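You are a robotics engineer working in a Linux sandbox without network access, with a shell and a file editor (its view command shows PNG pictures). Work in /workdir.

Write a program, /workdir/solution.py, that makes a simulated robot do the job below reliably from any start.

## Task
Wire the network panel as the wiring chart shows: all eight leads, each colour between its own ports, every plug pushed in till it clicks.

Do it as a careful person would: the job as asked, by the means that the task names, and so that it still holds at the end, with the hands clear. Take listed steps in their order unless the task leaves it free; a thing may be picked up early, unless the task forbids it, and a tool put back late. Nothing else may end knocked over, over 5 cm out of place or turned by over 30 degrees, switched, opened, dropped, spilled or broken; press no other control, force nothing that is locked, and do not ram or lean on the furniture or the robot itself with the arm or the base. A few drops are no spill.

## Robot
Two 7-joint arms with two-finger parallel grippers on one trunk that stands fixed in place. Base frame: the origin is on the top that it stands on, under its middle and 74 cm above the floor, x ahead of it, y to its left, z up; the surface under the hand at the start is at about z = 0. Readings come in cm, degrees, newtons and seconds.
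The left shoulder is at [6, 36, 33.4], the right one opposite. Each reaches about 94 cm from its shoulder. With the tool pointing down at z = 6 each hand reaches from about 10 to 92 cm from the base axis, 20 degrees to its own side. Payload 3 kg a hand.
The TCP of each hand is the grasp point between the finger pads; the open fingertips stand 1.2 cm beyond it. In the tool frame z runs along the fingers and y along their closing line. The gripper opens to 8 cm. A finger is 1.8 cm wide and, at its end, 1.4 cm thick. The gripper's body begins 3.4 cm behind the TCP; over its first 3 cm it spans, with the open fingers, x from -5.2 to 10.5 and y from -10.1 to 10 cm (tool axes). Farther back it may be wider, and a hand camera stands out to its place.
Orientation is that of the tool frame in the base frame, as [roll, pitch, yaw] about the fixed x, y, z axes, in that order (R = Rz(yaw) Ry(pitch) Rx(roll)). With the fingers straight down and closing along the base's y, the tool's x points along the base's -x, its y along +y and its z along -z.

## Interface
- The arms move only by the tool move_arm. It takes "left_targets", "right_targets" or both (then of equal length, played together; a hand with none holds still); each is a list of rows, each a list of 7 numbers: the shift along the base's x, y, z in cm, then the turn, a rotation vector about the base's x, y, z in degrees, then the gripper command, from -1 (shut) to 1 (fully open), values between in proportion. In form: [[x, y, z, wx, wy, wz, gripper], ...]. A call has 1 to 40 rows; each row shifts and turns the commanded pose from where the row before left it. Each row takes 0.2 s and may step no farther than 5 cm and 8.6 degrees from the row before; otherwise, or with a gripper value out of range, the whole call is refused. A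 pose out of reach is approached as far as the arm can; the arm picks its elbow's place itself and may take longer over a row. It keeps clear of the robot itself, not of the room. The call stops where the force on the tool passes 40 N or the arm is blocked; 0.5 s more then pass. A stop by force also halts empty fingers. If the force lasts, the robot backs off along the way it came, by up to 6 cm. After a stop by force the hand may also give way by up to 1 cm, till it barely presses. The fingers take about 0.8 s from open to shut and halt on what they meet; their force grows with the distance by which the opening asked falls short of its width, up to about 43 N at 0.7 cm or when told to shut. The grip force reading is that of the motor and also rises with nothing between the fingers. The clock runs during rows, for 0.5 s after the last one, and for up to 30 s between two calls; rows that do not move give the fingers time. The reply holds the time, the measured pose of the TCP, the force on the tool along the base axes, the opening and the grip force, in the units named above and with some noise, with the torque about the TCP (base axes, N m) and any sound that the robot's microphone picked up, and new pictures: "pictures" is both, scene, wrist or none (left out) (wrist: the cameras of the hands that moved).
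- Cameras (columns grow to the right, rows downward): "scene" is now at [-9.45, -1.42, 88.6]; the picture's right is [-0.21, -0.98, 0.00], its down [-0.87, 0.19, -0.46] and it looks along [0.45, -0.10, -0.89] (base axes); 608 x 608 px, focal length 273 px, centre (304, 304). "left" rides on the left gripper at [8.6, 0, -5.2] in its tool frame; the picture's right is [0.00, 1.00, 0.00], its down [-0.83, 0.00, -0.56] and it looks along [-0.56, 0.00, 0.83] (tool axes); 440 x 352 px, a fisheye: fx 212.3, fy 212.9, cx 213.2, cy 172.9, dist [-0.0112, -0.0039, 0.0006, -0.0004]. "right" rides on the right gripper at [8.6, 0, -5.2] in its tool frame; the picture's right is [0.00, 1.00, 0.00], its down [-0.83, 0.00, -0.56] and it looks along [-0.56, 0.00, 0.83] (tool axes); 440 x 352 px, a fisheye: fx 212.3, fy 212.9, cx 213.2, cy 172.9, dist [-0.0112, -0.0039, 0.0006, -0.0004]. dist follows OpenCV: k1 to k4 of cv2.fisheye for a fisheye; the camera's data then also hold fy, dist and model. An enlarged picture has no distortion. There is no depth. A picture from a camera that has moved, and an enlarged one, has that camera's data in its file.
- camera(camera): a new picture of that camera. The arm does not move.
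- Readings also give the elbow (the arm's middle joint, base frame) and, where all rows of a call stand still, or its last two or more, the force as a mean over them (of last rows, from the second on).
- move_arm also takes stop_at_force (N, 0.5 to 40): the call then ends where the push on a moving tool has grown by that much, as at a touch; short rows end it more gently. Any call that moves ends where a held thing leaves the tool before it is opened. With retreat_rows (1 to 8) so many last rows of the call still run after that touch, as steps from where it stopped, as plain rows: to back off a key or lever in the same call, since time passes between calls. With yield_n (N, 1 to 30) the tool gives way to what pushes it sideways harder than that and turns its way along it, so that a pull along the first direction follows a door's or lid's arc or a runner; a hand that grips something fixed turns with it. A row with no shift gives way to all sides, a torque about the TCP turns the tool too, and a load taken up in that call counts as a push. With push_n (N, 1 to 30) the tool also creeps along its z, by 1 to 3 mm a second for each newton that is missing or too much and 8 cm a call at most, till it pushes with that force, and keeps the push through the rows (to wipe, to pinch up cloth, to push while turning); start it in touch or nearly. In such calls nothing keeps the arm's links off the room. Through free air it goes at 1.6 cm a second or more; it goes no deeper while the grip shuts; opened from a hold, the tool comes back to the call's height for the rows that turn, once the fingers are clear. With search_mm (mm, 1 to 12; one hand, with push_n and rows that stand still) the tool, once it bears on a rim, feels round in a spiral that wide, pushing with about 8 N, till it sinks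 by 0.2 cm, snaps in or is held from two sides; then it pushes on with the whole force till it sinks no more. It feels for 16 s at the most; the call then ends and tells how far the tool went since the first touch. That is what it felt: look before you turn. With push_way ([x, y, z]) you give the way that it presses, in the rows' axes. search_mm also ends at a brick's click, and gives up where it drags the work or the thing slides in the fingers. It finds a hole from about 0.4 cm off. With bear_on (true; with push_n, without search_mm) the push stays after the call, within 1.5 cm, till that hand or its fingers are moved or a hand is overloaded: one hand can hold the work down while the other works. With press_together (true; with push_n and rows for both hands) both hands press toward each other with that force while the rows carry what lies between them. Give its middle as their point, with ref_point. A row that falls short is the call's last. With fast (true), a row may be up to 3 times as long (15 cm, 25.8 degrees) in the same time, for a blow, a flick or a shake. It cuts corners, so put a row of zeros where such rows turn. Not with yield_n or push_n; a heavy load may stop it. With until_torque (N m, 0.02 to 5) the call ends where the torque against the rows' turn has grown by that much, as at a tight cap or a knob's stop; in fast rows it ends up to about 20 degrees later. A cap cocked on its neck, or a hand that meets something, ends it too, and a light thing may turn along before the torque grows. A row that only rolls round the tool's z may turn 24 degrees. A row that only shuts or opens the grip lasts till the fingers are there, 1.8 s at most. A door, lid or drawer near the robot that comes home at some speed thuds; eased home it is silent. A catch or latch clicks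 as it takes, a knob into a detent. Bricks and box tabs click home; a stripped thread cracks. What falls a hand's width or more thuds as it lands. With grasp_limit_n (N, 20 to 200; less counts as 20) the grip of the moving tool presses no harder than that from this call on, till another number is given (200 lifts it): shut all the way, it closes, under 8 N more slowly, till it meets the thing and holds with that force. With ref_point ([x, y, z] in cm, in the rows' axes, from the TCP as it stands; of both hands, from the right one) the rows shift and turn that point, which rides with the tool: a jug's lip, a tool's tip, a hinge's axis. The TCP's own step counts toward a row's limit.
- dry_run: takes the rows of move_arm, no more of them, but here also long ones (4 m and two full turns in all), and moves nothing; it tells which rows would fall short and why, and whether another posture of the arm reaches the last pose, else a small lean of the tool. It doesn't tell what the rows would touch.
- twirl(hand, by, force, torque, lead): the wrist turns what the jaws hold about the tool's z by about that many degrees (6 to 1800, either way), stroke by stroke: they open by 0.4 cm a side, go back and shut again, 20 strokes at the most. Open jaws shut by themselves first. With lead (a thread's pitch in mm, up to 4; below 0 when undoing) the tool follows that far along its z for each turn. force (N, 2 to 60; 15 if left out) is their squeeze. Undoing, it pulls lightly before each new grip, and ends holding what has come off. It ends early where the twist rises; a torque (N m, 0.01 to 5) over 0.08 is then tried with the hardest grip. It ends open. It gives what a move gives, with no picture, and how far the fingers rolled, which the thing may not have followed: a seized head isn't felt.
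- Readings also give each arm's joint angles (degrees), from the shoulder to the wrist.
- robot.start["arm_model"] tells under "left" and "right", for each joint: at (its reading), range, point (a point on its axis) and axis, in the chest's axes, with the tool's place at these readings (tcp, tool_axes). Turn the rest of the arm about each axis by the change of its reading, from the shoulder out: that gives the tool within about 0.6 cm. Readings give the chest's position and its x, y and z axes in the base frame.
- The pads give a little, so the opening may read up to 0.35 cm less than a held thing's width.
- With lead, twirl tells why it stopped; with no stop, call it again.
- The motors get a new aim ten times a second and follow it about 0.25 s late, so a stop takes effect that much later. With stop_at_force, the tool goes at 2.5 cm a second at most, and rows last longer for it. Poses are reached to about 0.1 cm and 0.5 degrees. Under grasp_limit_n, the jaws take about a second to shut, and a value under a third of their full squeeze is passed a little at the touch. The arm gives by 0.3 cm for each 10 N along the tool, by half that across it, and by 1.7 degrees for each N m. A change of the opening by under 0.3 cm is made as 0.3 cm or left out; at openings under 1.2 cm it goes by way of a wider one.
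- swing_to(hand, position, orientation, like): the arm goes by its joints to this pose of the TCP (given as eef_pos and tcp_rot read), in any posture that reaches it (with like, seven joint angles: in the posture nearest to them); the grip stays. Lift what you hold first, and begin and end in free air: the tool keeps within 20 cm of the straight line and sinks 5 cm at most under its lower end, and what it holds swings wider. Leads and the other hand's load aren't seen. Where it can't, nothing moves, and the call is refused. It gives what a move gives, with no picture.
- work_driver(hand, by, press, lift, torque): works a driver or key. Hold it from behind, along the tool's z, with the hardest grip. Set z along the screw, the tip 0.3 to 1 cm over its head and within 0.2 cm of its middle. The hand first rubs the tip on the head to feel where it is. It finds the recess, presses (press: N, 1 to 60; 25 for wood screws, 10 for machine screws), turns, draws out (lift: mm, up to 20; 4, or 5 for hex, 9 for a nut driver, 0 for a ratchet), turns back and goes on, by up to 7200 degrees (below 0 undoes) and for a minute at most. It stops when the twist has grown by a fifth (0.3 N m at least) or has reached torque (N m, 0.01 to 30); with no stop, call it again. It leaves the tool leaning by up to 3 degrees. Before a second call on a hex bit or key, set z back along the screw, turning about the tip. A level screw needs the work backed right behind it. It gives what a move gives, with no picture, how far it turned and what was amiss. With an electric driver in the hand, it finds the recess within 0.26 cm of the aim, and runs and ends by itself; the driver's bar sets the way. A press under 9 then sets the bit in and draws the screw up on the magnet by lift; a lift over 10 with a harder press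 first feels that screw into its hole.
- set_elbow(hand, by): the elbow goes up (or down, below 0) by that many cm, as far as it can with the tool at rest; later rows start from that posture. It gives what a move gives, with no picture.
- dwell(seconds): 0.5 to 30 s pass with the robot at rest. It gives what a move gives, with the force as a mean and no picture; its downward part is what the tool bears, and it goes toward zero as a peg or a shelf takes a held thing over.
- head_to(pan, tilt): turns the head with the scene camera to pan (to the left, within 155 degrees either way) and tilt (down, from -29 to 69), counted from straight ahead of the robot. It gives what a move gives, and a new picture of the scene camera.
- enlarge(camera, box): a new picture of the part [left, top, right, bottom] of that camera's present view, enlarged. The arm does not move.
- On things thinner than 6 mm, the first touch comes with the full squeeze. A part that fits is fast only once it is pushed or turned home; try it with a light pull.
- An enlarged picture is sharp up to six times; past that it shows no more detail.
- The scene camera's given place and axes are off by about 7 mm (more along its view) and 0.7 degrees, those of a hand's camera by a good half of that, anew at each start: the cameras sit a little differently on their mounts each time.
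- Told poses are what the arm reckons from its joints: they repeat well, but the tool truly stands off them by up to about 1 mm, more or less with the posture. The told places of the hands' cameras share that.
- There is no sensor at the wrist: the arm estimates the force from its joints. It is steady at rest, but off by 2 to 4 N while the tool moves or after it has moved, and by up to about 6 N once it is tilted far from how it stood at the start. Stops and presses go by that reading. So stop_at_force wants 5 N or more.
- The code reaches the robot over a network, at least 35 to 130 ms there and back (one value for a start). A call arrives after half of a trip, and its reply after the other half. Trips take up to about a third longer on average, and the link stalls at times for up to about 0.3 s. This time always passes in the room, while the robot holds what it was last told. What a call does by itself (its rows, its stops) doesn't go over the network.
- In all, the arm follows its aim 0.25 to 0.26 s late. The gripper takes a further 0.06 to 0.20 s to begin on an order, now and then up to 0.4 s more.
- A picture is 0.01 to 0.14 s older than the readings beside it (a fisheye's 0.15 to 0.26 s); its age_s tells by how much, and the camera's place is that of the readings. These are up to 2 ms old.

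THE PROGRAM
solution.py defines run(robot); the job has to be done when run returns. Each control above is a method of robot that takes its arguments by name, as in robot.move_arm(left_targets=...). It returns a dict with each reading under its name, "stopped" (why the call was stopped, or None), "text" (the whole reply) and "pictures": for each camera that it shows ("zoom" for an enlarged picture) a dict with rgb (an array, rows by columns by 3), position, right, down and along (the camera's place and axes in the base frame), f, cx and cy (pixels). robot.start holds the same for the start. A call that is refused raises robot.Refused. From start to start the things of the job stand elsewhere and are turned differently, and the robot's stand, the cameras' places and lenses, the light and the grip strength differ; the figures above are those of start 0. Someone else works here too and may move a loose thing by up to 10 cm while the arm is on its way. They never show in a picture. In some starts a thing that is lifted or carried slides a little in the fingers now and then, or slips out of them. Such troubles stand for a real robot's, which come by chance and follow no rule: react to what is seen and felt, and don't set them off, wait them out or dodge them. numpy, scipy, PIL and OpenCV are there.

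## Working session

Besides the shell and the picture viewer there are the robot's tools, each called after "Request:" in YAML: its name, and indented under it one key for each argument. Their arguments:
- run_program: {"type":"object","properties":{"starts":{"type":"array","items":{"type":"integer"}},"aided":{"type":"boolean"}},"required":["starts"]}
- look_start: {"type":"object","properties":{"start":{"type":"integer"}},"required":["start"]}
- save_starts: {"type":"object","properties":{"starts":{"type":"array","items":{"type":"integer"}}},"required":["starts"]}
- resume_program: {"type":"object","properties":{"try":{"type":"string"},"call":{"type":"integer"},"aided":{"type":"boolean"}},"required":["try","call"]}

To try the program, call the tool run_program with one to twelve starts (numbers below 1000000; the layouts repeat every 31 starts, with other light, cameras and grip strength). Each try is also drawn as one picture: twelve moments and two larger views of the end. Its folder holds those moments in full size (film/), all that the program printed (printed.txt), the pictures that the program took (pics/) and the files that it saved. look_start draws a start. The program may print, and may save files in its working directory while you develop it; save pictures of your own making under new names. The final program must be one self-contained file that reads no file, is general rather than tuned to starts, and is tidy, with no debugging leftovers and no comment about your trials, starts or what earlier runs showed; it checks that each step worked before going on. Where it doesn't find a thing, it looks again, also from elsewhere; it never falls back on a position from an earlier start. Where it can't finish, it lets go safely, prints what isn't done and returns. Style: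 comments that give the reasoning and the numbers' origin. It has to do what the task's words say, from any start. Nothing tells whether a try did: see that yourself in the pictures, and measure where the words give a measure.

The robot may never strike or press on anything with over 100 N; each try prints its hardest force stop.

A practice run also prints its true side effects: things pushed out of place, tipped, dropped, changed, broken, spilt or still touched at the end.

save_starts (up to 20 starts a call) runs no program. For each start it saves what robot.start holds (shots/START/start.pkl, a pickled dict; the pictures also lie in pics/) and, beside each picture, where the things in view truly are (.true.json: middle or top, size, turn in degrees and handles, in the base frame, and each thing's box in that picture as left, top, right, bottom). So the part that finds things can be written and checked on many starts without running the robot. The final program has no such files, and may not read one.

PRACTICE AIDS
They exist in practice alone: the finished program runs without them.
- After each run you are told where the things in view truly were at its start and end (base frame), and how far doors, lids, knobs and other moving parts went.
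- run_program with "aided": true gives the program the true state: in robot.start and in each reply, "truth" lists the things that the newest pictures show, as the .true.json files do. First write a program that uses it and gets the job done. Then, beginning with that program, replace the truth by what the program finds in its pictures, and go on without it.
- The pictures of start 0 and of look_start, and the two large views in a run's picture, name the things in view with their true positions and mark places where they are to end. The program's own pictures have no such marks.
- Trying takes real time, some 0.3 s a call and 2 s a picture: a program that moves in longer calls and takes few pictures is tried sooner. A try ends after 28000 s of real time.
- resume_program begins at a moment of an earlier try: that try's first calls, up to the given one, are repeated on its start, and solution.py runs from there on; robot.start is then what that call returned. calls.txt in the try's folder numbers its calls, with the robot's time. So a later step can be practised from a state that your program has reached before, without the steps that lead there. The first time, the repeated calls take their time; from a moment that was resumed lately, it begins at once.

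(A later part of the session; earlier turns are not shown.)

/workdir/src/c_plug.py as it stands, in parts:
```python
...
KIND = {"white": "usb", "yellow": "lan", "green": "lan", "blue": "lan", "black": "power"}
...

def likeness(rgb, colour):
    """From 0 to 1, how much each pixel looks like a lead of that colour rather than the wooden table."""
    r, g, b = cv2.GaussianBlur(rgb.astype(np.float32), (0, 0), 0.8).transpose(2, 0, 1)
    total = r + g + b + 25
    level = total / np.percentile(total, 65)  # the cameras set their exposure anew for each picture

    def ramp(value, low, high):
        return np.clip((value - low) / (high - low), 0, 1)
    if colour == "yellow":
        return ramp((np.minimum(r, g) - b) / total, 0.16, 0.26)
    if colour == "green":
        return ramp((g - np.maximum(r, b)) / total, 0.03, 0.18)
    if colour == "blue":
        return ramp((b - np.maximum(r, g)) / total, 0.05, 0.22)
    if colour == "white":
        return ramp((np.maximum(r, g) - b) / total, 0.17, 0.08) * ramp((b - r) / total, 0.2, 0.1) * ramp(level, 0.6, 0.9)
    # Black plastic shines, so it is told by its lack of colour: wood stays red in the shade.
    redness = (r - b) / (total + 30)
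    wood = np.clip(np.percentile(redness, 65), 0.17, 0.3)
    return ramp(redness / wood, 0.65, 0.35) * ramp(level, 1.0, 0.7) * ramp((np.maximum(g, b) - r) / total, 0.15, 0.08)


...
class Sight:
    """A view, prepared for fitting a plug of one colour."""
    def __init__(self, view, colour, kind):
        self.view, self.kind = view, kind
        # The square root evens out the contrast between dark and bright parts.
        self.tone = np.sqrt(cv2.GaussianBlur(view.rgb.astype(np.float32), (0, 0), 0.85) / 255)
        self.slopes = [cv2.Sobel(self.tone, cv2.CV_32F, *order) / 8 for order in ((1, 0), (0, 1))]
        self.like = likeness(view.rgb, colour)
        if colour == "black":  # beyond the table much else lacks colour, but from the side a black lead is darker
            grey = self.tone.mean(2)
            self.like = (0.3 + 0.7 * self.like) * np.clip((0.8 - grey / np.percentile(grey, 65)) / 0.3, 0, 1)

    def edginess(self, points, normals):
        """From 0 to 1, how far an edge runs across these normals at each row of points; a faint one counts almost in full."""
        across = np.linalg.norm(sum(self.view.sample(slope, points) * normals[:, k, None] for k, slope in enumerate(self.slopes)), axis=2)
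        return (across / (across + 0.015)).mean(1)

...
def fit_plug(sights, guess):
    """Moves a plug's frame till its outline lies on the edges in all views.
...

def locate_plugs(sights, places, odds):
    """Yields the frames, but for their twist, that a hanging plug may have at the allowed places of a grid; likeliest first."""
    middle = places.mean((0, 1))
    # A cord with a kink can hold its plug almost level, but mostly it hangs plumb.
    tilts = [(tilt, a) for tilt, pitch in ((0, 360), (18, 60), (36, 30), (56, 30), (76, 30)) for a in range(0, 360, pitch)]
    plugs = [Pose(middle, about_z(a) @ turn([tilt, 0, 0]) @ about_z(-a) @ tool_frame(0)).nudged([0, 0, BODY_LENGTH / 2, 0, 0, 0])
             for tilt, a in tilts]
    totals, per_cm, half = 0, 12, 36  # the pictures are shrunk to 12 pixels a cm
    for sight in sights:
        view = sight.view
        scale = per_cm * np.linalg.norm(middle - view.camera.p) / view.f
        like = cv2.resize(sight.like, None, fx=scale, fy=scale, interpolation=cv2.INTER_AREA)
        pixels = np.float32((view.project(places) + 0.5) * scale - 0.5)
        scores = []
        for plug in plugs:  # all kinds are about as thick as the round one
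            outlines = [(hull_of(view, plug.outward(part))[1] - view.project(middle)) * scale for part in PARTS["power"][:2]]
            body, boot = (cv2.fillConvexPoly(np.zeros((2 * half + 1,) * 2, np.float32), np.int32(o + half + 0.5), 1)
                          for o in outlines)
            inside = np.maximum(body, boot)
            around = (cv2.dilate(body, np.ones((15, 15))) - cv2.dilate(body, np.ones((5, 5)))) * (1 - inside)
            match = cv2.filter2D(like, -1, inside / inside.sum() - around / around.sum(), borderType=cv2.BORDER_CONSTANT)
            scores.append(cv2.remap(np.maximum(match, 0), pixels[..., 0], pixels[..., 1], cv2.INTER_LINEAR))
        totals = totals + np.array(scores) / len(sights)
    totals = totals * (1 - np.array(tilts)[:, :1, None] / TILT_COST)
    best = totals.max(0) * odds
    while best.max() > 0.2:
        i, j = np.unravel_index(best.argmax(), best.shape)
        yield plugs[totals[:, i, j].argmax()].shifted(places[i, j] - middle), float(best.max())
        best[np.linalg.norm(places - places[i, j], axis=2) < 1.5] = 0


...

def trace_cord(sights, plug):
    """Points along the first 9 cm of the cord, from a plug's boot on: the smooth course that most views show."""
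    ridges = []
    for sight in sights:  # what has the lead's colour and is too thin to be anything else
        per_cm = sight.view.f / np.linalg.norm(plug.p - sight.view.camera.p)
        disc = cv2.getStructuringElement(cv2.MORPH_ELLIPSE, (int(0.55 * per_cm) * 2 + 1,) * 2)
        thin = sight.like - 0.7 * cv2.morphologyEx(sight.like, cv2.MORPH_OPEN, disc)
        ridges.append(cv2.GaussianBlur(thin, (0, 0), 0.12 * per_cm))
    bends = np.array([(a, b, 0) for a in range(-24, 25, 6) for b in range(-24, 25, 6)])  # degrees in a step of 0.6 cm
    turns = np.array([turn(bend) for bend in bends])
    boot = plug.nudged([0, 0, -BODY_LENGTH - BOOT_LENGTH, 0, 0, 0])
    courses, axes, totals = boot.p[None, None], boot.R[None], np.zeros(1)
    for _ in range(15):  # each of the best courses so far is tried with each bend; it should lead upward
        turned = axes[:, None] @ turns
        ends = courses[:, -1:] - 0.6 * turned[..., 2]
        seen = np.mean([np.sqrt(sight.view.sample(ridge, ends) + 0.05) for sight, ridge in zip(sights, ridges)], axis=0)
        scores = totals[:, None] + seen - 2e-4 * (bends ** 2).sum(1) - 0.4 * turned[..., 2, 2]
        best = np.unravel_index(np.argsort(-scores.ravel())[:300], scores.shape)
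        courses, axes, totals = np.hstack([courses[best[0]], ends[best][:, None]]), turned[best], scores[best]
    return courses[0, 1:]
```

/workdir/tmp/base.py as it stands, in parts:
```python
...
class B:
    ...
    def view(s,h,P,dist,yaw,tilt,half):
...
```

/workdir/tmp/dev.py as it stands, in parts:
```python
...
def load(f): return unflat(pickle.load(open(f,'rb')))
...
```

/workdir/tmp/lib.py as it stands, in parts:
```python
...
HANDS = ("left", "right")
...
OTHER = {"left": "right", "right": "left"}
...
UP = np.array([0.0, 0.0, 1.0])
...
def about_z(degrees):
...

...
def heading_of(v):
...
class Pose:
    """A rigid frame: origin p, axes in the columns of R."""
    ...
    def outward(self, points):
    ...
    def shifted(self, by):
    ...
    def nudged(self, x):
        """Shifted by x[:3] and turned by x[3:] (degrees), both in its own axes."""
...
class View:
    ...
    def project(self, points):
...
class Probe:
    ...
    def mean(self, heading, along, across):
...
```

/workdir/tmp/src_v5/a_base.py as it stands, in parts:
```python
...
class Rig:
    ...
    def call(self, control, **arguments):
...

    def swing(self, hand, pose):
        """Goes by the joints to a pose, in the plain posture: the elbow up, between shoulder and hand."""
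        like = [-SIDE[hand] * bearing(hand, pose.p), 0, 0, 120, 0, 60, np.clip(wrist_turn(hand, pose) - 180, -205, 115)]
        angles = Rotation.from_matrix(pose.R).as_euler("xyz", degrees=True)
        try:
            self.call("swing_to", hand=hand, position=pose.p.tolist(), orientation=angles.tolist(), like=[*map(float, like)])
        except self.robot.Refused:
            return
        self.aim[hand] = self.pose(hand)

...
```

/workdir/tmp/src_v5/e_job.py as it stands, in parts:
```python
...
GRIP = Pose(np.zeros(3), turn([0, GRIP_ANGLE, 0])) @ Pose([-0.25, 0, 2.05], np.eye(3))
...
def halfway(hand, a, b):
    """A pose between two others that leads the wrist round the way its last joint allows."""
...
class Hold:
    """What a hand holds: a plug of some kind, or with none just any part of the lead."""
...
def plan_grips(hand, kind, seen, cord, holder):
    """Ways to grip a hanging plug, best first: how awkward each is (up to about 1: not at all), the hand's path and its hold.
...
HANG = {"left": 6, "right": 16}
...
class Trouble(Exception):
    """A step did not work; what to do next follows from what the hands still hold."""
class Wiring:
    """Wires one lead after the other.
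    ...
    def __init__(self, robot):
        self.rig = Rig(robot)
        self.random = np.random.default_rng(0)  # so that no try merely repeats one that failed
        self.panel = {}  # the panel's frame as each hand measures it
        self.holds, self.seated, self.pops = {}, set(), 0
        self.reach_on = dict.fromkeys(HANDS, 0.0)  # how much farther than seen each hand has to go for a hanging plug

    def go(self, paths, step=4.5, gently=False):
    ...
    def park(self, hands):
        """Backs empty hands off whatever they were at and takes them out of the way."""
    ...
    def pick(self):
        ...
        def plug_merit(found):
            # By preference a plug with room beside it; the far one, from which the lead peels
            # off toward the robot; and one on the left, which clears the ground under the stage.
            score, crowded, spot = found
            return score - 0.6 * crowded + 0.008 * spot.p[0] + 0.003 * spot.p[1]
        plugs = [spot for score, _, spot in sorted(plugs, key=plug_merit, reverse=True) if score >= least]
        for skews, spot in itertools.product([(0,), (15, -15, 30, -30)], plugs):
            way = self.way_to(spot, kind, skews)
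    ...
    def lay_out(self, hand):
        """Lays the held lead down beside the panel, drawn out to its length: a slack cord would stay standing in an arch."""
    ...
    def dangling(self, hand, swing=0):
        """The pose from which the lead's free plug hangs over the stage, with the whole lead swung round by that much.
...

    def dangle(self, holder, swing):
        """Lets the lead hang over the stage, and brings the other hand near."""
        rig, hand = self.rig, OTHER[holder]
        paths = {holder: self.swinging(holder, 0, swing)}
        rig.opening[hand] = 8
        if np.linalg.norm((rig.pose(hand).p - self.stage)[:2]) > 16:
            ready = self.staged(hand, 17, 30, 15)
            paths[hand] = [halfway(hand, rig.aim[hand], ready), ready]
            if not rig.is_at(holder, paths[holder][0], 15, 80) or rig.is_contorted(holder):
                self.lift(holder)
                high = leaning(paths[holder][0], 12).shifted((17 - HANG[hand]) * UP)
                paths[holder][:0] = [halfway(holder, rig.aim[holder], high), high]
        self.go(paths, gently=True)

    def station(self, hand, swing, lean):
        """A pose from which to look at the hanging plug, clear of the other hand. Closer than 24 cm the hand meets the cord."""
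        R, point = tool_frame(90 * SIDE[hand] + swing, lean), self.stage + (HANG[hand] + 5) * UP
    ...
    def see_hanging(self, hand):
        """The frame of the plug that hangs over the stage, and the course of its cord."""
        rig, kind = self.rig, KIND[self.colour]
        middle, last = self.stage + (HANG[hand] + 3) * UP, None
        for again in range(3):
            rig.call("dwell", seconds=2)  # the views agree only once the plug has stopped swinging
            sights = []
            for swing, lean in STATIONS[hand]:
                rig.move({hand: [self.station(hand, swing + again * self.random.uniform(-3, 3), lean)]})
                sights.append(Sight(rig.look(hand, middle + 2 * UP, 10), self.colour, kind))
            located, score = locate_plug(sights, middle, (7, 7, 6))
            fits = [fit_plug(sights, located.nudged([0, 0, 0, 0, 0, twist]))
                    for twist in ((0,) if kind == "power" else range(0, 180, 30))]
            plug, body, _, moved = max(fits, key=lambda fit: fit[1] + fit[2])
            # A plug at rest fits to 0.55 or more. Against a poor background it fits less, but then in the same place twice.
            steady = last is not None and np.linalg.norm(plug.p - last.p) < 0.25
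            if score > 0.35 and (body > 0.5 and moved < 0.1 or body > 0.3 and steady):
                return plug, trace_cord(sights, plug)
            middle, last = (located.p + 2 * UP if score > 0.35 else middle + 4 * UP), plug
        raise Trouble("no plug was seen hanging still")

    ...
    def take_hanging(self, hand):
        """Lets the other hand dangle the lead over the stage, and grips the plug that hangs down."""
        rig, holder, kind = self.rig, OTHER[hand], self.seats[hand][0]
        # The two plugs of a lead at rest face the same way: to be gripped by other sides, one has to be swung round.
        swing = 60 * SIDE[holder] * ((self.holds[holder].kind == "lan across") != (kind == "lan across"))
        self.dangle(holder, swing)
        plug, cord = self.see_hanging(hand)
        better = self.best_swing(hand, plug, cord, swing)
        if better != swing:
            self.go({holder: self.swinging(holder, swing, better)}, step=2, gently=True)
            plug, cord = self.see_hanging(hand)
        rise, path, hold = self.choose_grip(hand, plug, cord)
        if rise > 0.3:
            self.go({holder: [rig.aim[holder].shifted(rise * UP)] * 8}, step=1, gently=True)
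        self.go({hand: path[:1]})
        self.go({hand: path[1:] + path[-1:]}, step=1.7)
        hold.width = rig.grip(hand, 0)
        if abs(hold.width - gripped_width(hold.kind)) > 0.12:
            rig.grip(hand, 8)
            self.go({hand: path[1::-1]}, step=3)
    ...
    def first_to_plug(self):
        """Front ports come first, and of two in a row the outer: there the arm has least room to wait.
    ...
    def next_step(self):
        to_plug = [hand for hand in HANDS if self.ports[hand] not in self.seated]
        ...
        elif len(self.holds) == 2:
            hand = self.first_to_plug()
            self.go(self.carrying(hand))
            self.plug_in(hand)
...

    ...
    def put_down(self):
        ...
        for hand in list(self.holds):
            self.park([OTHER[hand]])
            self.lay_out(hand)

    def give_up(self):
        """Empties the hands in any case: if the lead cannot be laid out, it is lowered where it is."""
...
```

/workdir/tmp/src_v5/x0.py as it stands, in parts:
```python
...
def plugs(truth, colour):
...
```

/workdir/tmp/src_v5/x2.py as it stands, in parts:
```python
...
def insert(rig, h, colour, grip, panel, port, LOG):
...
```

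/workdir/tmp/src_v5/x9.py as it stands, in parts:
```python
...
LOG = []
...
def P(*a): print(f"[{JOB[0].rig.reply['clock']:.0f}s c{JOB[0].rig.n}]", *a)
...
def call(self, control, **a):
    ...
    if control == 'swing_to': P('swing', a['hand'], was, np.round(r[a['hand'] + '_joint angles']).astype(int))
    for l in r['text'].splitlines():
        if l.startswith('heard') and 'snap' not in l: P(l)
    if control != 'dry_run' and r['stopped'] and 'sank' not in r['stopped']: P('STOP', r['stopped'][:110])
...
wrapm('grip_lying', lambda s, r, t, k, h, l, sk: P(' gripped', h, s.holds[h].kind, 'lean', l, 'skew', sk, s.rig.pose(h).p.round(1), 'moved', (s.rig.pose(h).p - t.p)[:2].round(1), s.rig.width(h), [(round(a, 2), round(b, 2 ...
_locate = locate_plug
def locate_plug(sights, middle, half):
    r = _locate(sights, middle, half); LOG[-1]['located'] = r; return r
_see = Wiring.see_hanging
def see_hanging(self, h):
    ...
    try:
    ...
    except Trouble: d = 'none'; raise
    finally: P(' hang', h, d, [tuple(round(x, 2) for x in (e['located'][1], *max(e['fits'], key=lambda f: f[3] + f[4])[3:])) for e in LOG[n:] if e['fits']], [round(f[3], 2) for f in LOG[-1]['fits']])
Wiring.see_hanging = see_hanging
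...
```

```bash
cd /workdir; python - <<'EOF'
s=open('src/c_plug.py').read()
a=s.index('        self.like = likeness(view.rgb, colour)'); b=s.index('    def edginess')
s=s[:a]+'''        self.like = likeness(view.rgb, colour)
        if colour == "black":  # from the side it mirrors the brown table; the dark devices behind it are bluish
            grey, (r, g, b) = self.tone.mean(2), (self.tone ** 2 * 255).transpose(2, 0, 1)
            self.like = ramp(grey / np.percentile(grey, 65), 0.8, 0.5) * ramp((b - r) / (r + g + b + 25), 0.12, 0.04)

'''+s[b:]
s=s.replace('''

    def ramp(value, low, high):
        return np.clip((value - low) / (high - low), 0, 1)
    if colour == "yellow":''','''
    if colour == "yellow":''').replace('def likeness(rgb, colour):','''def ramp(value, zero_at, one_at):
    return np.clip((value - zero_at) / (one_at - zero_at), 0, 1)


def likeness(rgb, colour):''')
s=s.replace('''def locate_plugs(sights, places, odds):
    """Yields the frames, but for their twist, that a hanging plug may have at the allowed places of a grid; likeliest first."""
    middle = places.mean((0, 1))
''','''def locate_plugs(sights, middle):
    """The three likeliest frames, but for their twist, of a plug that hangs within 7 cm of `middle`."""
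    axes = [np.arange(low, high + 0.01, 0.25) for low, high in ((-7, 7), (-7, 7), (-4, 6))]
    offsets = np.stack(np.meshgrid(*axes, indexing="ij"), -1).reshape(len(axes[0]), -1, 3)
''').replace('view.project(places) + 0.5','view.project(middle + offsets) + 0.5')
a=s.index('    totals = totals * (1 - np'); b=s.index('def trace_cord')
s=s[:a]+'''    totals = totals * (1 - np.array(tilts)[:, :1, None] / 600) * np.exp(-((offsets[..., :2] / 11) ** 2).sum(2))
    best, found = totals.max(0), []
    while len(found) < 3 and best.max() > 0.2:  # a plug scores 0.3 to 0.9
        i, j = np.unravel_index(best.argmax(), best.shape)
        found.append(plugs[totals[:, i, j].argmax()].shifted(offsets[i, j]))
        best[np.linalg.norm(offsets - offsets[i, j], axis=2) < 1.5] = 0
    return found


'''+s[b:]
open('src/c_plug.py','w').write(s)

s=open('src/e_job.py').read()
a=s.index('            located, score = locate_plug'); b=s.index('        raise Trouble("no plug was seen hanging still")')
s=s[:a]+'''            for located in locate_plugs(sights, middle):
                fits = [fit_plug(sights, located.nudged([0, 0, 0, 0, 0, twist]))
                        for twist in ((0,) if kind == "power" else range(0, 180, 30))]
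                plug, body, _, moved = max(fits, key=lambda fit: fit[1] + fit[2])
                # A plug at rest fits to 0.55 or more, anything else to 0.35 at most. Against
                # a poor background a plug fits less well, but then in the same place twice.
                if body > 0.5 and moved < 0.1 or body > 0.4 and any(np.linalg.norm(plug.p - p) < 0.25 for p in doubtful):
                    return plug, trace_cord(sights, plug)
                if body > 0.4:
                    doubtful.append(plug.p)
                    break
'''+s[b:]
s=s.replace("middle, last = self.stage + (HANG[hand] + 3) * UP, None","middle, doubtful = self.stage + (HANG[hand] + 3) * UP, []")
s=s.replace('''    def dangle(self, holder, swing):''','''    def shake(self, holder):
        """Makes the hanging plug follow a swing of the lead: at rest, it stays as it was till it is tugged."""
        pose = self.rig.aim[holder]
        self.go({holder: [pose.shifted(2 * UP), pose]})

    def dangle(self, holder, swing):''')
s=s.replace('''                paths[holder][:0] = [halfway(holder, rig.aim[holder], high), high]
        self.go(paths, gently=True)
''','''                paths[holder][:0] = [halfway(holder, rig.aim[holder], high), high]
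        self.go(paths, gently=True)
        if swing:
            self.shake(holder)
''').replace('''step=2, gently=True)
            plug, cord''','''step=2, gently=True)
            self.shake(holder)
            plug, cord''')
open('src/e_job.py','w').write(s)

s=open('src/x9.py').read()
s=s.replace('''_locate = locate_plug
def locate_plug(sights, middle, half):
    r = _locate(sights, middle, half); LOG[-1]['located'] = r; return r''','''_locate = locate_plugs
def locate_plugs(sights, middle):
    r = _locate(sights, middle); LOG[-1]['located'] = r; return r''').replace("(e['located'][1], *max(","(len(e['fits']), *max(")
open('src/x9.py','w').write(s)
EOF
cat > tmp/t43.py <<'EOF'
import sys,time,itertools; sys.path.insert(0,'/workdir/tmp')
from dev import *
cv2.setNumThreads(1)
H=pickle.load(open('/workdir/tmp/hangs.pkl','rb')); res=[]; part=int(sys.argv[1])
for k,o in enumerate(H):
    if k==0 or H[k-1]['body']>.5 or o['n']-H[k-1]['n']!=7: first=o['middle']
    if np.linalg.norm(o['middle']-first)>5 or k%2!=part: continue
    ss=[Sight(v,o['colour'],KIND[o['colour']]) for v in o['views']]; tried=[]
    for loc in locate_plugs(ss,first):
        f=max([fit_plug(ss,loc.nudged([0,0,0,0,0,tw])) for tw in ((0,) if ss[0].kind=='power' else range(0,180,30))],key=lambda f:f[1]+f[2]); tried.append(f)
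        if f[1]>.4: break
    res.append((k,tried,trace_cord(ss,f[0]),first))
pickle.dump(res,open(f'/workdir/tmp/res{part}.pkl','wb'))
EOF
python tmp/t43.py 0 & sleep 1; python tmp/t43.py 1; wait
cat > tmp/t44.py <<'EOF'
import sys; sys.path.insert(0,'/workdir/tmp')
from dev import *
H=pickle.load(open('/workdir/tmp/hangs.pkl','rb')); R=sorted(sum([pickle.load(open(f'/workdir/tmp/res{p}.pkl','rb')) for p in (0,1)],[]),key=lambda r:r[0])
print(len(R),'ok',sum(t[-1][1]>.5 for k,t,*_ in R),'ranks',np.bincount([len(t) for k,t,*_ in R if t[-1][1]>.4]))
print('weak',[(H[k]['run'][-5:],H[k]['n'],H[k]['colour'],H[k]['hand'],round(t[-1][1],2),round(H[k]['body'],2)) for k,t,*_ in R if t[-1][1]<=.5])
for col in ('black','other'):
  for hand in HANDS:
    D=np.array([[*(t[-1][0].p-H[k]['plug'].p),np.degrees(np.linalg.norm(t[-1][0].R[:,2]-H[k]['plug'].R[:,2])),t[-1][1]-H[k]['body']] for k,t,*_ in R if H[k]['body']>.5 and t[-1][1]>.5 and (H[k]['colour']=='black')==(col=='black') and H[k]['hand']==hand])
    print(col,hand,len(D),'mean',D.mean(0).round(3),'max',abs(D).max(0).round(2))
w=Wiring.__new__(Wiring)
for k,t,cord,first in R:
    p=t[-1][0]; tilt=np.degrees(np.arccos(-p.R[2,2]))
    if tilt>42 and t[-1][1]>.5:
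        o=H[k]; hand=o['hand']; w.stage=first-(HANG[hand]+3)*UP; w.holds={OTHER[hand]:Hold('power',1.1,GRIP)}; out=[]
        for sw in range(-60,61,30):
            T=Pose(w.stage,about_z(sw))@Pose(-w.stage,np.eye(3)); c,_,h=plan_grips(hand,KIND[o['colour']],T@p,T.outward(cord),w.dangling(OTHER[hand],sw))[0]; out.append(f"{c:.1f}{'' if h.fit_to_plug else 'u'}")
        print(o['run'],o['n'],hand,round(tilt),round(heading_of(p.R[:,2])),(p.p-w.stage).round(1),out)
EOF
python tmp/t44.py
```

```text
361 ok 350 ranks [  0 358   1]
weak [('art76', 189, 'green', 'left', 0.48, 0.48), ('art76', 196, 'green', 'left', 0.49, 0.49), ('art76', 297, 'yellow', 'left', 0.44, 0.44), ('art76', 560, 'black', 'left', 0.44, 0.49), ('rt110', 189, 'yellow', 'left', 0.49, 0.49), ('rt110', 196, 'yellow', 'left', 0.48, 0.49), ('rt100', 106, 'green', 'left', 0.31, 0.37), ('rt100', 607, 'black', 'left', 0.44, 0.15), ('rt100', 695, 'black', 'left', 0.47, 0.2), ('rt100', 778, 'black', 'left', 0.31, 0.23), ('art98', 690, 'black', 'left', 0.49, 0.09)]
black left 68 mean [0.008 0.011 0.002 0.206 0.005] max [0.2  0.25 0.15 0.64 0.08]
black right 58 mean [ 0.002 -0.001 -0.001  0.142 -0.001] max [0.01 0.02 0.02 0.73 0.07]
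other left 90 mean [0.001 0.002 0.001 0.017 0.   ] max [0.01 0.03 0.01 0.35 0.01]
other right 103 mean [ 0.    -0.001  0.     0.02   0.   ] max [0.01 0.01 0.01 0.44 0.03]
024_start75 218 left 46 -132 [-5.8  0.4  9.7] ['5.4u', '5.5u', '1.4', '0.6', '0.7']
024_start75 227 left 45 -124 [-5.3 -0.7  8.9] ['5.4u', '6.4', '0.6', '0.6', '0.7']
026_start100 419 left 54 -121 [ 1.6 -4.9  6.7] ['1.1', '0.8', '0.6', '0.6', '0.7']
026_start100 445 left 53 -122 [ 2.  -4.5  6.8] ['2.3', '1.5', '0.6', '0.6', '0.8']
026_start100 452 left 53 -122 [ 2.  -4.6  6.7] ['3.7', '3.0', '1.0', '1.1', '1.1']
026_start100 459 left 54 -122 [ 2.  -4.5  6.8] ['6.0u', '1.6', '0.6', '0.6', '0.8']
026_start100 471 left 54 -122 [ 1.3 -4.5  6.6] ['2.4', '1.7', '0.6', '0.6', '0.8']
026_start100 478 left 54 -122 [ 1.4 -4.3  6.7] ['1.2', '0.9', '0.6', '0.6', '0.8']
026_start100 498 left 55 -122 [ 1.4 -4.7  6.7] ['1.4', '1.0', '0.7', '0.7', '0.9']
026_start100 636 left 48 -88 [ 3.9 -4.5  7.9] ['0.3', '0.2', '0.4', '0.3', '0.4']
026_start100 662 left 49 -90 [ 3.5 -5.1  7.9] ['0.4', '0.3', '0.4', '0.4', '0.4']
026_start100 688 left 47 -88 [ 3.5 -4.3  7.9] ['0.3', '0.2', '0.3', '0.3', '0.3']
026_start100 702 left 47 -88 [ 3.5 -4.4  7.8] ['0.3', '0.2', '0.4', '0.3', '0.4']
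026_start100 752 left 42 -87 [ 3.9 -5.4  8. ] ['0.1', '0.1', '0.2', '0.5', '0.5']
```

```bash
cd /workdir; python - <<'EOF'
s=open('src/e_job.py').read()
s=s.replace('''        self.holds, self.seated, self.pops = {}, set(), 0
''','''        self.holds, self.seated, self.pops = {}, set(), 0
        self.shunned = []  # where plugs lie from which their lead hung badly
''')
s=s.replace('''            score, crowded, spot = found
            return score - 0.6 * crowded + 0.008 * spot.p[0] + 0.003 * spot.p[1]
''','''            score, crowded, spot = found
            shunned = any(np.linalg.norm(spot.p - place) < 10 for place in self.shunned)
            return score - 0.6 * crowded + 0.008 * spot.p[0] + 0.003 * spot.p[1] - 0.5 * shunned
''')
s=s.replace('''            self.park([OTHER[hand]])
            self.lay_out(hand)
''','''            self.park([OTHER[hand]])
            self.lay_out(hand)
            self.shunned.append(self.rig.pose(hand).p)
''')
s=s.replace('''            hand = self.first_to_plug()
''','''            for hand in HANDS:
                self.rig.raise_elbow(hand)
            hand = self.first_to_plug()
''')
open('src/e_job.py','w').write(s)
s=open('src/a_base.py').read()
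s=s.replace('''    def swing(self, hand, pose):''','''    def raise_elbow(self, hand):
        """An elbow that has sunk to one side would wind up the shoulder as the arm stretches."""
        if 25 < abs(self.reply[hand + "_joint angles"][2]) < 100:
            self.call("set_elbow", hand=hand, by=25)

    def swing(self, hand, pose):''')
open('src/a_base.py','w').write(s)
s=open('src/x9.py').read()
s=s.replace('''    for l in r['text'].splitlines():
        if l.startswith('heard')''','''    if control == 'set_elbow': P('elbow', a['hand'], was, np.round(r[a['hand'] + '_joint angles']).astype(int), (self.pose(a['hand']).p - self.aim[a['hand']].p).round(2), r['text'].splitlines()[0][:80])
    for l in r['text'].splitlines():
        if l.startswith('heard')''')
open('src/x9.py','w').write(s)
EOF
./mk; grep -h "joints port" runs/02[56]*/printed.txt | python -c "
import sys,re,numpy as np
A=np.array([[int(x) for x in re.findall(r'-?\d+',l.split('port')[1])] for l in sys.stdin]); print(len(A),(abs(A[:,0])>120).sum(),(abs(A[:,3])>120).sum(),(abs(A[:,0])>150).sum())"
```

```text
66 5 0 2
```

Request:
run_program:
  starts: [95,96,109,112]

```text
start 95: the program ran to its end; ended at 840 s after 527 calls; force stops 0; side effects: none; picture: runs/028_start95/film.png
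truly, at the start (base frame, cm): yellow network lead middle [38.0, 16.5, 0.2]; yellow network plug middle [25.6, 17.4, 0.7], turned -94.0 degrees; yellow network plug middle [50.3, 15.6, 0.7], turned -94.0 degrees; white usb lead middle [37.1, 21.2, 0.2]; white usb plug middle [24.8, 21.9, 0.5], turned -93.0 degrees; white usb plug middle [49.2, 20.5, 0.5], turned -93.0 degrees; black power lead middle [44.4, 24.4, 0.2]; black power plug middle [32.3, 25.9, 0.6], turned -97.0 degrees; black power plug middle [56.5, 22.8, 0.6], turned -97.0 degrees; black power lead middle [33.1, 31.7, 0.2]; black power plug middle [20.8, 31.9, 0.6], turned -91.0 degrees; black power plug middle [45.2, 31.4, 0.6], turned -91.0 degrees; blue network lead middle [31.6, -31.0, 0.3]; blue network plug middle [19.6, -28.1, 0.7], turned -103.0 degrees; blue network plug middle [43.7, -33.8, 0.7], turned -103.0 degrees; green network lead middle [32.3, -36.4, 0.2]
truly, at the end (base frame, cm): yellow network lead middle [36.8, 1.8, 9.1]; yellow network plug middle [32.6, -4.9, 4.5], turned 89.0 degrees; yellow network plug middle [44.0, 7.9, 4.6], turned -91.0 degrees; white usb lead middle [30.9, 3.2, 10.8]; white usb plug middle [32.7, -1.6, 4.7], turned 89.0 degrees; white usb plug middle [32.8, 6.4, 4.7], turned -91.0 degrees; black power lead middle [36.8, -5.8, 9.4]; black power plug middle [32.5, -8.4, 4.8], turned 100.0 degrees; black power plug middle [43.7, -6.7, 4.7], turned -127.0 degrees; black power lead middle [36.2, -15.1, 9.5]; black power plug middle [32.3, -21.2, 4.7], turned 123.0 degrees; black power plug middle [43.6, -10.3, 4.7], turned -128.0 degrees; blue network lead middle [36.6, -18.6, 9.2]; blue network plug middle [32.5, -11.8, 4.6], turned 90.0 degrees;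 blue network plug middle [43.4, -25.1, 4.6], turned -92.0 degrees; green network lead middle [30.2, -20.5, 10.8]
] [ -1 -29  10 142  -4  68 -81] [-112  -15  162  105   27   47  -58]
[687s c438]  hang right [-0.8  0.5 16.4] ax[-8.  7.] hd-0 [(1, 0.7, 0.77, 0.02)] [0.7]
[687s c439]  plan c0.2 hd-126 roll-12 gap7  
[694s c443]   shut 1.11
[697s c445]   grip right [ 0.23  0.   -1.93] 0.77
[697s c446] joints stage left [  5 -21  -8] [-79 -32 125]
[703s c447] joints port left [20 28 14] [-63  15  91]
[703s c448]   grip left [ 0.09 -0.13 -2.11] 0.72
[703s c449]   port [-0.05 -0.  ]
[707s c451]    press 20  off [0.3  0.04] depth 0.51 [0.1 0.1 0.3] 
[709s c452]    press 28  off [0.3  0.02] depth 0.9 [ 0.1 -0.  -0.1] SNAP
[720s c455] joints port right [-17 -19  -5] [-22  51  61]
[720s c456]   grip right [ 0.17 -0.06 -1.92] 0.74
[720s c457]   port [-0.06  0.  ]
[724s c459]    press 20  off [-0.03 -0.02] depth 0.86 [ 0.1 -0.1  0.1] SNAP
[736s c462] swing right [-135   40  120  139  -36   69  -83] [  -7  -20  -14  141   -5   58 -107]
[736s c464]  panel [ 0.02 -0.  ] -0.0 chart [23.   1.5]
[736s c464] == SUPPLY D left power 0
[736s c464] == DOORBELL POWER right power 0
[747s c472]  gripped right power lean 0 skew 0 [ 53.5 -41.1   1.6] moved [-0.3 -0. ] 1.05 [(0.73, 0.0)]
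[765s c482]  hang left [ 0.6 -0.1  6. ] ax[-0. -2.] hd-2 [(1, 0.85, 0.84, 0.01)] [0.85]
[765s c483]  plan c0.7 hd126 roll16 gap11  
[773s c487]   shut 1.11
[776s c489]   grip left [ 0.17 -0.07 -2.04] 0.75
[793s c500]  hang right [-1.   0.3 16.1] ax[-7.  7.] hd2 [(1, 0.72, 0.79, 0.02)] [0.72]
[793s c501]  plan c0.3 hd-89 roll-12 gap10  
[800s c505]   shut 1.11
[802s c507]   grip right [ 0.23  0.01 -1.98] 0.75
[802s c508] joints stage right [ -2 -20  -2] [46 20  8]
[808s c509] joints port right [22 15 25] [ 30  17 -12]
[808s c510]   grip right [ 0.21 -0.04 -1.93] 0.82
[808s c511]   port [-0.11 -0.  ]
[812s c513]    press 20  off [-0.09 -0.03] depth 0.74 [ 0.2 -0.1 -0.2] 
[814s c514]    press 28  off [-0.09 -0.01] depth 0.9 [ 0.2 -0.2 -0.1] SNAP
[825s c517] joints port left [20 50 34] [  1 -21 -22]
[825s c518]   grip left [-0.17 -0.14 -2.19] 0.8
[825s c519]   port [-0.17 -0.  ]
[829s c521]    press 20  off [0.03 0.01] depth 0.43 [-0.2  0.5 -0.1] 
[831s c522]    press 28  off [ 0.06 -0.  ] depth 0.88 [-0.4  0.4 -0.1] SNAP
[840s c525] swing left [ -30  -19    8  142    3   57 -114] [ -12  -20   -9  141   -4   58 -109]
[840s c527]  panel [ 0.01 -0.01] -0.0 chart [23.   1.5]
all eight leads are plugged in
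[840s c527] wall 2257 {'move_arm': 1775, 'enlarge': 266, 'dry_run': 44, 'dwell': 82, 'set_elbow': 32, 'swing_to': 9}

start 96: the program ran to its end; ended at 976 s after 597 calls; force stops 0; side effects: none; picture: runs/028_start96/film.png
truly, at the start (base frame, cm): yellow network lead middle [35.7, 11.6, 0.3]; yellow network plug middle [23.3, 11.7, 0.7], turned -91.0 degrees; yellow network plug middle [48.1, 11.5, 0.7], turned -90.0 degrees; white usb lead middle [25.3, 12.4, 0.2]; white usb plug middle [13.6, 8.9, 0.5], turned -73.0 degrees; white usb plug middle [37.0, 16.0, 0.5], turned -73.0 degrees; black power lead middle [46.2, 22.0, 0.2]; black power plug middle [33.9, 21.1, 0.6], turned -86.0 degrees; black power plug middle [58.3, 22.8, 0.6], turned -86.0 degrees; black power lead middle [33.5, 24.8, 0.2]; black power plug middle [21.6, 21.8, 0.6], turned -76.0 degrees; black power plug middle [45.3, 27.7, 0.6], turned -76.0 degrees; blue network lead middle [36.5, -37.1, 0.5]; blue network plug middle [24.5, -37.3, 0.7], turned -84.0 degrees; blue network plug middle [48.5, -38.0, 0.7], turned -95.0 degrees; green network lead middle [40.3, -40.8, 0.5]
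truly, at the end (base frame, cm): yellow network lead middle [36.4, -2.9, 7.6]; yellow network plug middle [32.6, -9.5, 4.6], turned 93.0 degrees; yellow network plug middle [42.9, 4.3, 4.5], turned -87.0 degrees; white usb lead middle [29.9, -1.5, 10.7]; white usb plug middle [32.4, -6.2, 4.7], turned 93.0 degrees; white usb plug middle [31.8, 1.8, 4.7], turned -86.0 degrees; black power lead middle [36.5, -11.0, 7.3]; black power plug middle [32.8, -13.0, 4.7], turned 113.0 degrees; black power plug middle [43.9, -10.4, 4.7], turned -80.0 degrees; black power lead middle [36.9, -19.7, 7.6]; black power plug middle [33.6, -25.9, 4.7], turned 128.0 degrees; black power plug middle [44.1, -14.0, 4.8], turned -109.0 degrees; blue network lead middle [37.9, -22.4, 7.3]; blue network plug middle [33.0, -16.4, 4.5], turned 94.0 degrees; blue network plug middle [45.1, -28.8, 4.6], turned -86.0 degrees; green network lead middle [31.4, -25.3, 10.6]
[831s c508]   port [-0.04 -0.04]
[836s c510]    press 20  off [ 0.06 -0.01] depth 0.81 [-0.2  0.3 -0.4] SNAP
[844s c513] joints port right [-16 -19  -5] [-40  41  64]
[844s c514]   grip right [-0.01 -0.02 -1.98] 0.85
[844s c515]   port [-0.08  0.2 ]
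[848s c517]    press 20  off [-0.03  0.02] depth 0.8 [-0.1  0.2  0.1] SNAP
[860s c520] swing right [-134   41  120  139  -38   70  -82] [ -12  -20  -10  141   -4   58 -109]
[860s c522]  panel [-0.01 -0.  ] -0.0 chart [22.  -2.5]
[860s c522] == SUPPLY D left power 55
[860s c522] == DOORBELL POWER right power -55
[871s c533]  gripped right power lean 0 skew -30 [ 41.8 -53.4   1.5] moved [ 0.2 -0.1] 1.04 [(0.92, 0.0)]
[871s c534] no reach <genexpr> {'right': [34.0, -51.0, 42.0]} 
[898s c551]  hang left [ 0.  -0.7  5.6] ax[-6. -2.] hd2 [(1, 0.77, 0.86, 0.17), (1, 0.8, 0.85, 0.03)] [0.8]
[898s c552]  plan c0.3 hd89 roll16 gap13  
[905s c556]   shut 1.12
[907s c558]   grip left [ 0.23  0.09 -1.9 ] 0.79
[924s c566]   text: right hand out of reach, approached as far as the arm can: row 6 (row 6: the arm would meet the other arm; short by 1.3 cm and 8.0 degrees)
[924s c566] short see_hanging right [51.4 14.5 32.7] [-6.4  0.  -0. ] [ -0.   0. -40.] [ -4 -28  17 140   0  68 -79] [-103   -9  152  114   27   44  -58]
[926s c569]  hang right [-0.6  0.2 16.4] ax[-2. 10.] hd3 [(1, 0.68, 0.81, 0.07)] [0.68]
[926s c570]  plan c0.3 hd-106 roll-12 gap10  
[933s c574]   shut 1.1
[935s c576]   grip right [ 0.21 -0.04 -1.92] 0.83
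[935s c577] joints stage right [  2 -21   2] [-74 -27 120]
[940s c578] joints port right [24 19 26] [-73  44  71]
[940s c579]   grip right [ 0.29 -0.03 -1.91] 0.82
[940s c580]   port [-0.08  0.19]
[944s c582]    press 20  off [-0.05 -0.  ] depth 0.42 [-0.1  0.1  0.3] 
[947s c583]    press 28  off [-0.03  0.01] depth 0.89 [-0.1  0.2  0.2] SNAP
[958s c586] swing right [-138   37  122  140  -34   66  -85] [ -12  -20   -9  141   -4   58 -109]
[960s c587] joints port left [13 43 39] [-12 -20  -9]
[960s c588]   grip left [ 0.35  0.09 -1.9 ] 0.8
[960s c589]   port [ 0.02 -0.1 ]
[964s c591]    press 20  off [-0.05  0.02] depth 0.47 [0.8 0.1 0.3] 
[966s c592]    press 28  off [-0.05 -0.03] depth 0.94 [0.2 0.1 0.1] SNAP
[975s c595] swing left [ -35  -19   13  142    5   57 -116] [ -12  -20   -9  141   -4   58 -109]
[975s c597]  panel [ 0.01 -0.02] -0.0 chart [22.  -2.5]
all eight leads are plugged in
[975s c597] wall 2703 {'move_arm': 2073, 'enlarge': 350, 'dry_run': 59, 'dwell': 107, 'set_elbow': 33, 'swing_to': 50}

start 109: the program ran to its end; ended at 914 s after 573 calls; force stops 1, the hardest at 40 N; side effects: none; picture: runs/028_start109/film.png
truly, at the start (base frame, cm): yellow network lead middle [29.8, 11.8, 0.2]; yellow network plug middle [17.4, 10.4, 0.7], turned -84.0 degrees; yellow network plug middle [42.0, 13.2, 0.7], turned -84.0 degrees; white usb lead middle [41.0, 17.0, 0.2]; white usb plug middle [28.8, 17.7, 0.5], turned -93.0 degrees; white usb plug middle [53.1, 16.3, 0.5], turned -93.0 degrees; black power lead middle [37.4, 25.1, 0.3]; black power plug middle [25.8, 29.2, 0.6], turned -110.0 degrees; black power plug middle [48.8, 20.9, 0.6], turned -110.0 degrees; black power lead middle [29.1, 29.1, 0.2]; black power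 plug middle [17.3, 25.7, 0.6], turned -74.0 degrees; black power plug middle [40.8, 32.3, 0.6], turned -74.0 degrees; blue network lead middle [31.4, -36.6, 0.3]; blue network plug middle [43.8, -37.2, 0.7], turned -93.0 degrees; green network lead middle [28.4, -42.4, 0.2]; green network plug middle [40.8, -42.5, 0.7], turned -91.0 degrees
truly, at the end (base frame, cm): yellow network lead middle [35.7, -3.4, 9.1]; yellow network plug middle [32.5, -10.7, 4.5], turned 97.0 degrees; yellow network plug middle [42.0, 3.6, 4.5], turned -83.0 degrees; white usb lead middle [29.5, -2.9, 10.7]; white usb plug middle [32.1, -7.4, 4.7], turned 96.0 degrees; white usb plug middle [31.1, 0.5, 4.7], turned -83.0 degrees; black power lead middle [36.6, -10.4, 8.5]; black power plug middle [33.0, -14.1, 4.7], turned 131.0 degrees; black power plug middle [43.9, -10.9, 4.7], turned -120.0 degrees; black power lead middle [38.2, -20.9, 8.1]; black power plug middle [34.6, -26.9, 4.7], turned 130.0 degrees; black power plug middle [44.3, -14.4, 4.8], turned -58.0 degrees; blue network lead middle [38.3, -23.4, 7.4]; blue network plug middle [33.4, -17.5, 4.5], turned 98.0 degrees; blue network plug middle [46.2, -29.2, 4.5], turned -83.0 degrees; green network lead middle [32.4, -26.7, 10.7]
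0.03]
[757s c480]    press 20  off [-0.03 -0.  ] depth 0.95 [ 0.8 -0.4  0.3] SNAP
[768s c483] joints port right [-18 -19  -4] [22 25 10]
[768s c484]   grip right [ 0.45 -0.12 -1.78] 0.78
[768s c485]   port [-0.05 -0.04]
[772s c487]    press 20  off [-0.17 -0.01] depth 0.76 [-0.2 -0.6  0.1] 
[774s c488]    press 28  off [-0.17 -0.03] depth 0.92 [-0.1 -0.9  0. ] SNAP
[781s c492]  panel [-0.02 -0.01] -0.0 chart [ 21.5 -10.7]
[781s c492] == SUPPLY D left power 55
[781s c492] == DOORBELL POWER right power -55
[792s c503]  gripped right power lean 0 skew -15 [ 37.4 -56.2   1.6] moved [-0.1 -0.1] 1.04 [(0.89, 0.0)]
[792s c504] no reach <genexpr> {'right': [30.0, -53.0, 42.0]} 
[818s c521]  hang left [ 0.9 -0.3  6. ] ax[-2. -2.] hd-8 [(1, 0.57, 0.59, 0.13), (1, 0.72, 0.84, 0.02)] [0.72]
[818s c522]  plan c0.6 hd126 roll16 gap11  
[826s c526]   shut 1.11
[829s c528]   grip left [ 0.25 -0.03 -1.91] 0.81
[847s c539]  hang right [-1.3  0.1 16.5] ax[-6.  7.] hd28 [(1, 0.7, 0.77, 0.06)] [0.7]
[847s c540]  plan c0.3 hd-89 roll-12 gap10  
[854s c544]   shut 1.11
[857s c546]   grip right [ 0.27 -0.1  -1.95] 0.79
[858s c547] elbow right [ -4  22  56 118  -9  34 -35] [  3  19  49 119  -2  34 -40] [ 0.02 -0.03  0.04] clock: 858.1
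[858s c548] joints stage right [  1 -20   5] [ 3 19 49]
[862s c549] joints port right [22 20 28] [-22  14  28]
[862s c550]   grip right [-0.09 -0.12 -2.01] 0.81
[862s c551]   port [-0.03  0.11]
[866s c553]    press 20  off [-0.05 -0.  ] depth -0.05 [ 0.1  0.1 -0.3] 
[878s c554]    press 20 search off [-0.04  0.04] depth 0.17 [2.3 1.4 0.9] 
[879s c556]   grip right [ 0.45 -0.12 -2.01] 0.8
[879s c557]   port [ 0.   -0.01]
[883s c559]    press 20  off [ 0.05 -0.08] depth -0.02 [-0.2 -3.   0.1] 
[891s c560]    press 20 search off [-0.46 -0.02] depth 0.42 [ 1.1 -3.   0. ] 
[894s c561]    press 28  off [-0.43 -0.03] depth 0.87 [ 1.1 -2.8  0.1] SNAP
[902s c564] joints port left [10 46 43] [-44 -21  22]
[902s c565]   grip left [ 0.27 -0.08 -1.95] 0.79
[902s c566]   port [ 0.03 -0.1 ]
[906s c568]    press 20  off [ 0.03 -0.01] depth 0.52 [-0.2  0.1 -0.2] 
[907s c569] STOP stopped in row 3 (left hand): the force on the tool passed its limit at 40 N (the readings are from after the 
[907s c569]    press 28  off [ 0.03 -0.03] depth 0.92 [-0.2  0.  -0.2] SNAP
[914s c573]  panel [ 0.01 -0.03] -0.0 chart [ 21.5 -10.7]
all eight leads are plugged in
[914s c573] wall 2583 {'move_arm': 2050, 'enlarge': 292, 'dry_run': 49, 'dwell': 89, 'set_elbow': 46, 'swing_to': 13}

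start 112: the program ran to its end; ended at 1047 s after 646 calls; force stops 0; side effects: none; picture: runs/028_start112/film.png
truly, at the start (base frame, cm): yellow network lead middle [27.7, 23.6, 0.3]; yellow network plug middle [15.6, 23.6, 0.7], turned -95.0 degrees; yellow network plug middle [40.3, 21.2, 0.7], turned -95.0 degrees; white usb lead middle [43.1, 24.8, 0.2]; white usb plug middle [30.9, 24.7, 0.5], turned -89.0 degrees; white usb plug middle [55.3, 24.9, 0.5], turned -89.0 degrees; black power lead middle [48.0, 30.0, 0.7]; black power plug middle [35.8, 28.3, 0.6], turned -83.0 degrees; black power plug middle [60.0, 31.6, 0.6], turned -83.0 degrees; black power lead middle [41.7, 35.5, 0.2]; black power plug middle [30.5, 40.5, 0.6], turned -114.0 degrees; black power plug middle [52.8, 30.5, 0.6], turned -114.0 degrees; blue network lead middle [31.1, -26.9, 0.2]; blue network plug middle [18.8, -26.3, 0.7], turned -93.0 degrees; blue network plug middle [43.5, -27.6, 0.7], turned -93.0 degrees; green network lead middle [42.9, -31.7, 0.2]
truly, at the end (base frame, cm): yellow network lead middle [31.8, 6.1, 8.1]; yellow network plug middle [28.0, -0.2, 4.6], turned 90.0 degrees; yellow network plug middle [39.1, 13.0, 4.6], turned -89.0 degrees; white usb lead middle [25.4, 7.8, 10.4]; white usb plug middle [27.9, 11.1, 4.7], turned 91.0 degrees; white usb plug middle [28.0, 3.1, 4.7], turned -90.0 degrees; black power lead middle [33.5, -11.8, 7.7]; black power plug middle [28.2, -16.5, 4.7], turned 123.0 degrees; black power plug middle [39.3, -5.3, 4.8], turned -67.0 degrees; black power lead middle [33.0, -2.1, 8.1]; black power plug middle [28.0, -3.7, 4.7], turned 99.0 degrees; black power plug middle [39.2, -1.8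, 4.7], turned -2.0 degrees; blue network lead middle [32.7, -13.2, 7.4]; blue network plug middle [28.0, -7.1, 4.5], turned 91.0 degrees; blue network plug middle [39.4, -20.2, 4.6], turned -90.0 degrees; green network lead middle [25.5, -16.1, 10.2]
.0)]
[860s c525] no reach <genexpr> {'right': [35.0, -36.0, 42.0]} 
[878s c535]  hang left [0.1 0.6 6. ] ax[-9. -2.] hd-11 [(1, 0.77, 0.82, 0.02)] [0.77]
[878s c536]  plan c0.1 hd90 roll12 gap13  
[885s c540]   shut 1.13
[888s c542]   grip left [ 0.19 -0.09 -1.82] 0.73
[905s c553]  hang right [-0.6  0.1 16.1] ax[-1. 10.] hd-2 [(1, 0.61, 0.72, 0.03)] [0.61]
[905s c554]  plan c0.5 hd-124 roll-12 gap9  
[912s c558]   shut 1.08
[915s c560]   grip right [-0.07  0.02 -2.06] 0.72
[915s c561] joints stage left [  3 -20 -14] [49 26  7]
[920s c562] joints port left [26 11  5] [38 -1  5]
[920s c563]   grip left [-0.05 -0.11 -1.83] 0.77
[920s c564]   port [-0.01 -0.02]
[924s c566]    press 20  off [0.11 0.02] depth 0.5 [1.4 0.2 1. ] 
[926s c567]    press 28  off [0.09 0.01] depth 0.91 [1.5 0.2 0.9] SNAP
[935s c570] joints port right [ -9 -20 -12] [36 18  7]
[935s c571]   grip right [-0.01 -0.   -2.09] 0.79
[935s c572]   port [-0.03 -0.02]
[939s c574]    press 20  off [-0.22 -0.01] depth 0.91 [-0.3 -0.9 -0.1] SNAP
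[946s c578]  panel [-0.02  0.  ] 0.0 chart [21.7  0.8]
[946s c578] == SUPPLY D left power 55
[946s c578] == DOORBELL POWER right power -55
[958s c592]  gripped right power lean 0 skew -15 [ 50.7 -42.5   1.6] moved [0.2 0. ] 1.03 [(0.69, 0.0)]
[977s c602]  hang left [0.3 1.  6. ] ax[-5.  1.] hd-1 [(1, 0.78, 0.81, 0.04)] [0.78]
[977s c603]  plan c0.4 hd109 roll16 gap12  
[984s c607]   shut 1.1
[987s c609]   grip left [ 0.31 -0.06 -1.97] 0.74
[1004s c620]  hang right [-0.7  0.1 16.6] ax[-6.  9.] hd-25 [(1, 0.69, 0.74, 0.04)] [0.69]
[1004s c621]  plan c0.2 hd-88 roll-12 gap10  
[1011s c625]   shut 1.1
[1014s c627]   grip right [ 0.05  0.02 -2.06] 0.74
[1014s c628] joints stage right [  4 -20 -14] [52 26  4]
[1018s c629] joints port right [30  6 19] [ 44   8 -23]
[1018s c630]   grip right [ 0.07 -0.03 -2.09] 0.81
[1018s c631]   port [-0. -0.]
[1023s c633]    press 20  off [0.06 0.04] depth 0.51 [-0.2  0.1 -0.2] 
[1025s c634]    press 28  off [0.09 0.04] depth 0.94 [-0.1 -1.   0.2] SNAP
[1034s c637] joints port left [24 26 25] [  7 -22 -28]
[1034s c638]   grip left [ 0.01 -0.1  -1.93] 0.73
[1034s c639]   port [0.02 0.05]
[1038s c641]    press 20  off [ 0.04 -0.  ] depth 0.5 [0.3 0.2 0.1] 
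[1040s c642]    press 28  off [ 0.07 -0.  ] depth 0.92 [0.3 0.2 0.1] SNAP
[1047s c646]  panel [ 0.   -0.03] 0.0 chart [21.8  0.8]
all eight leads are plugged in
[1047s c646] wall 2874 {'move_arm': 2230, 'enlarge': 367, 'dry_run': 71, 'dwell': 112, 'set_elbow': 39, 'swing_to': 13}
```

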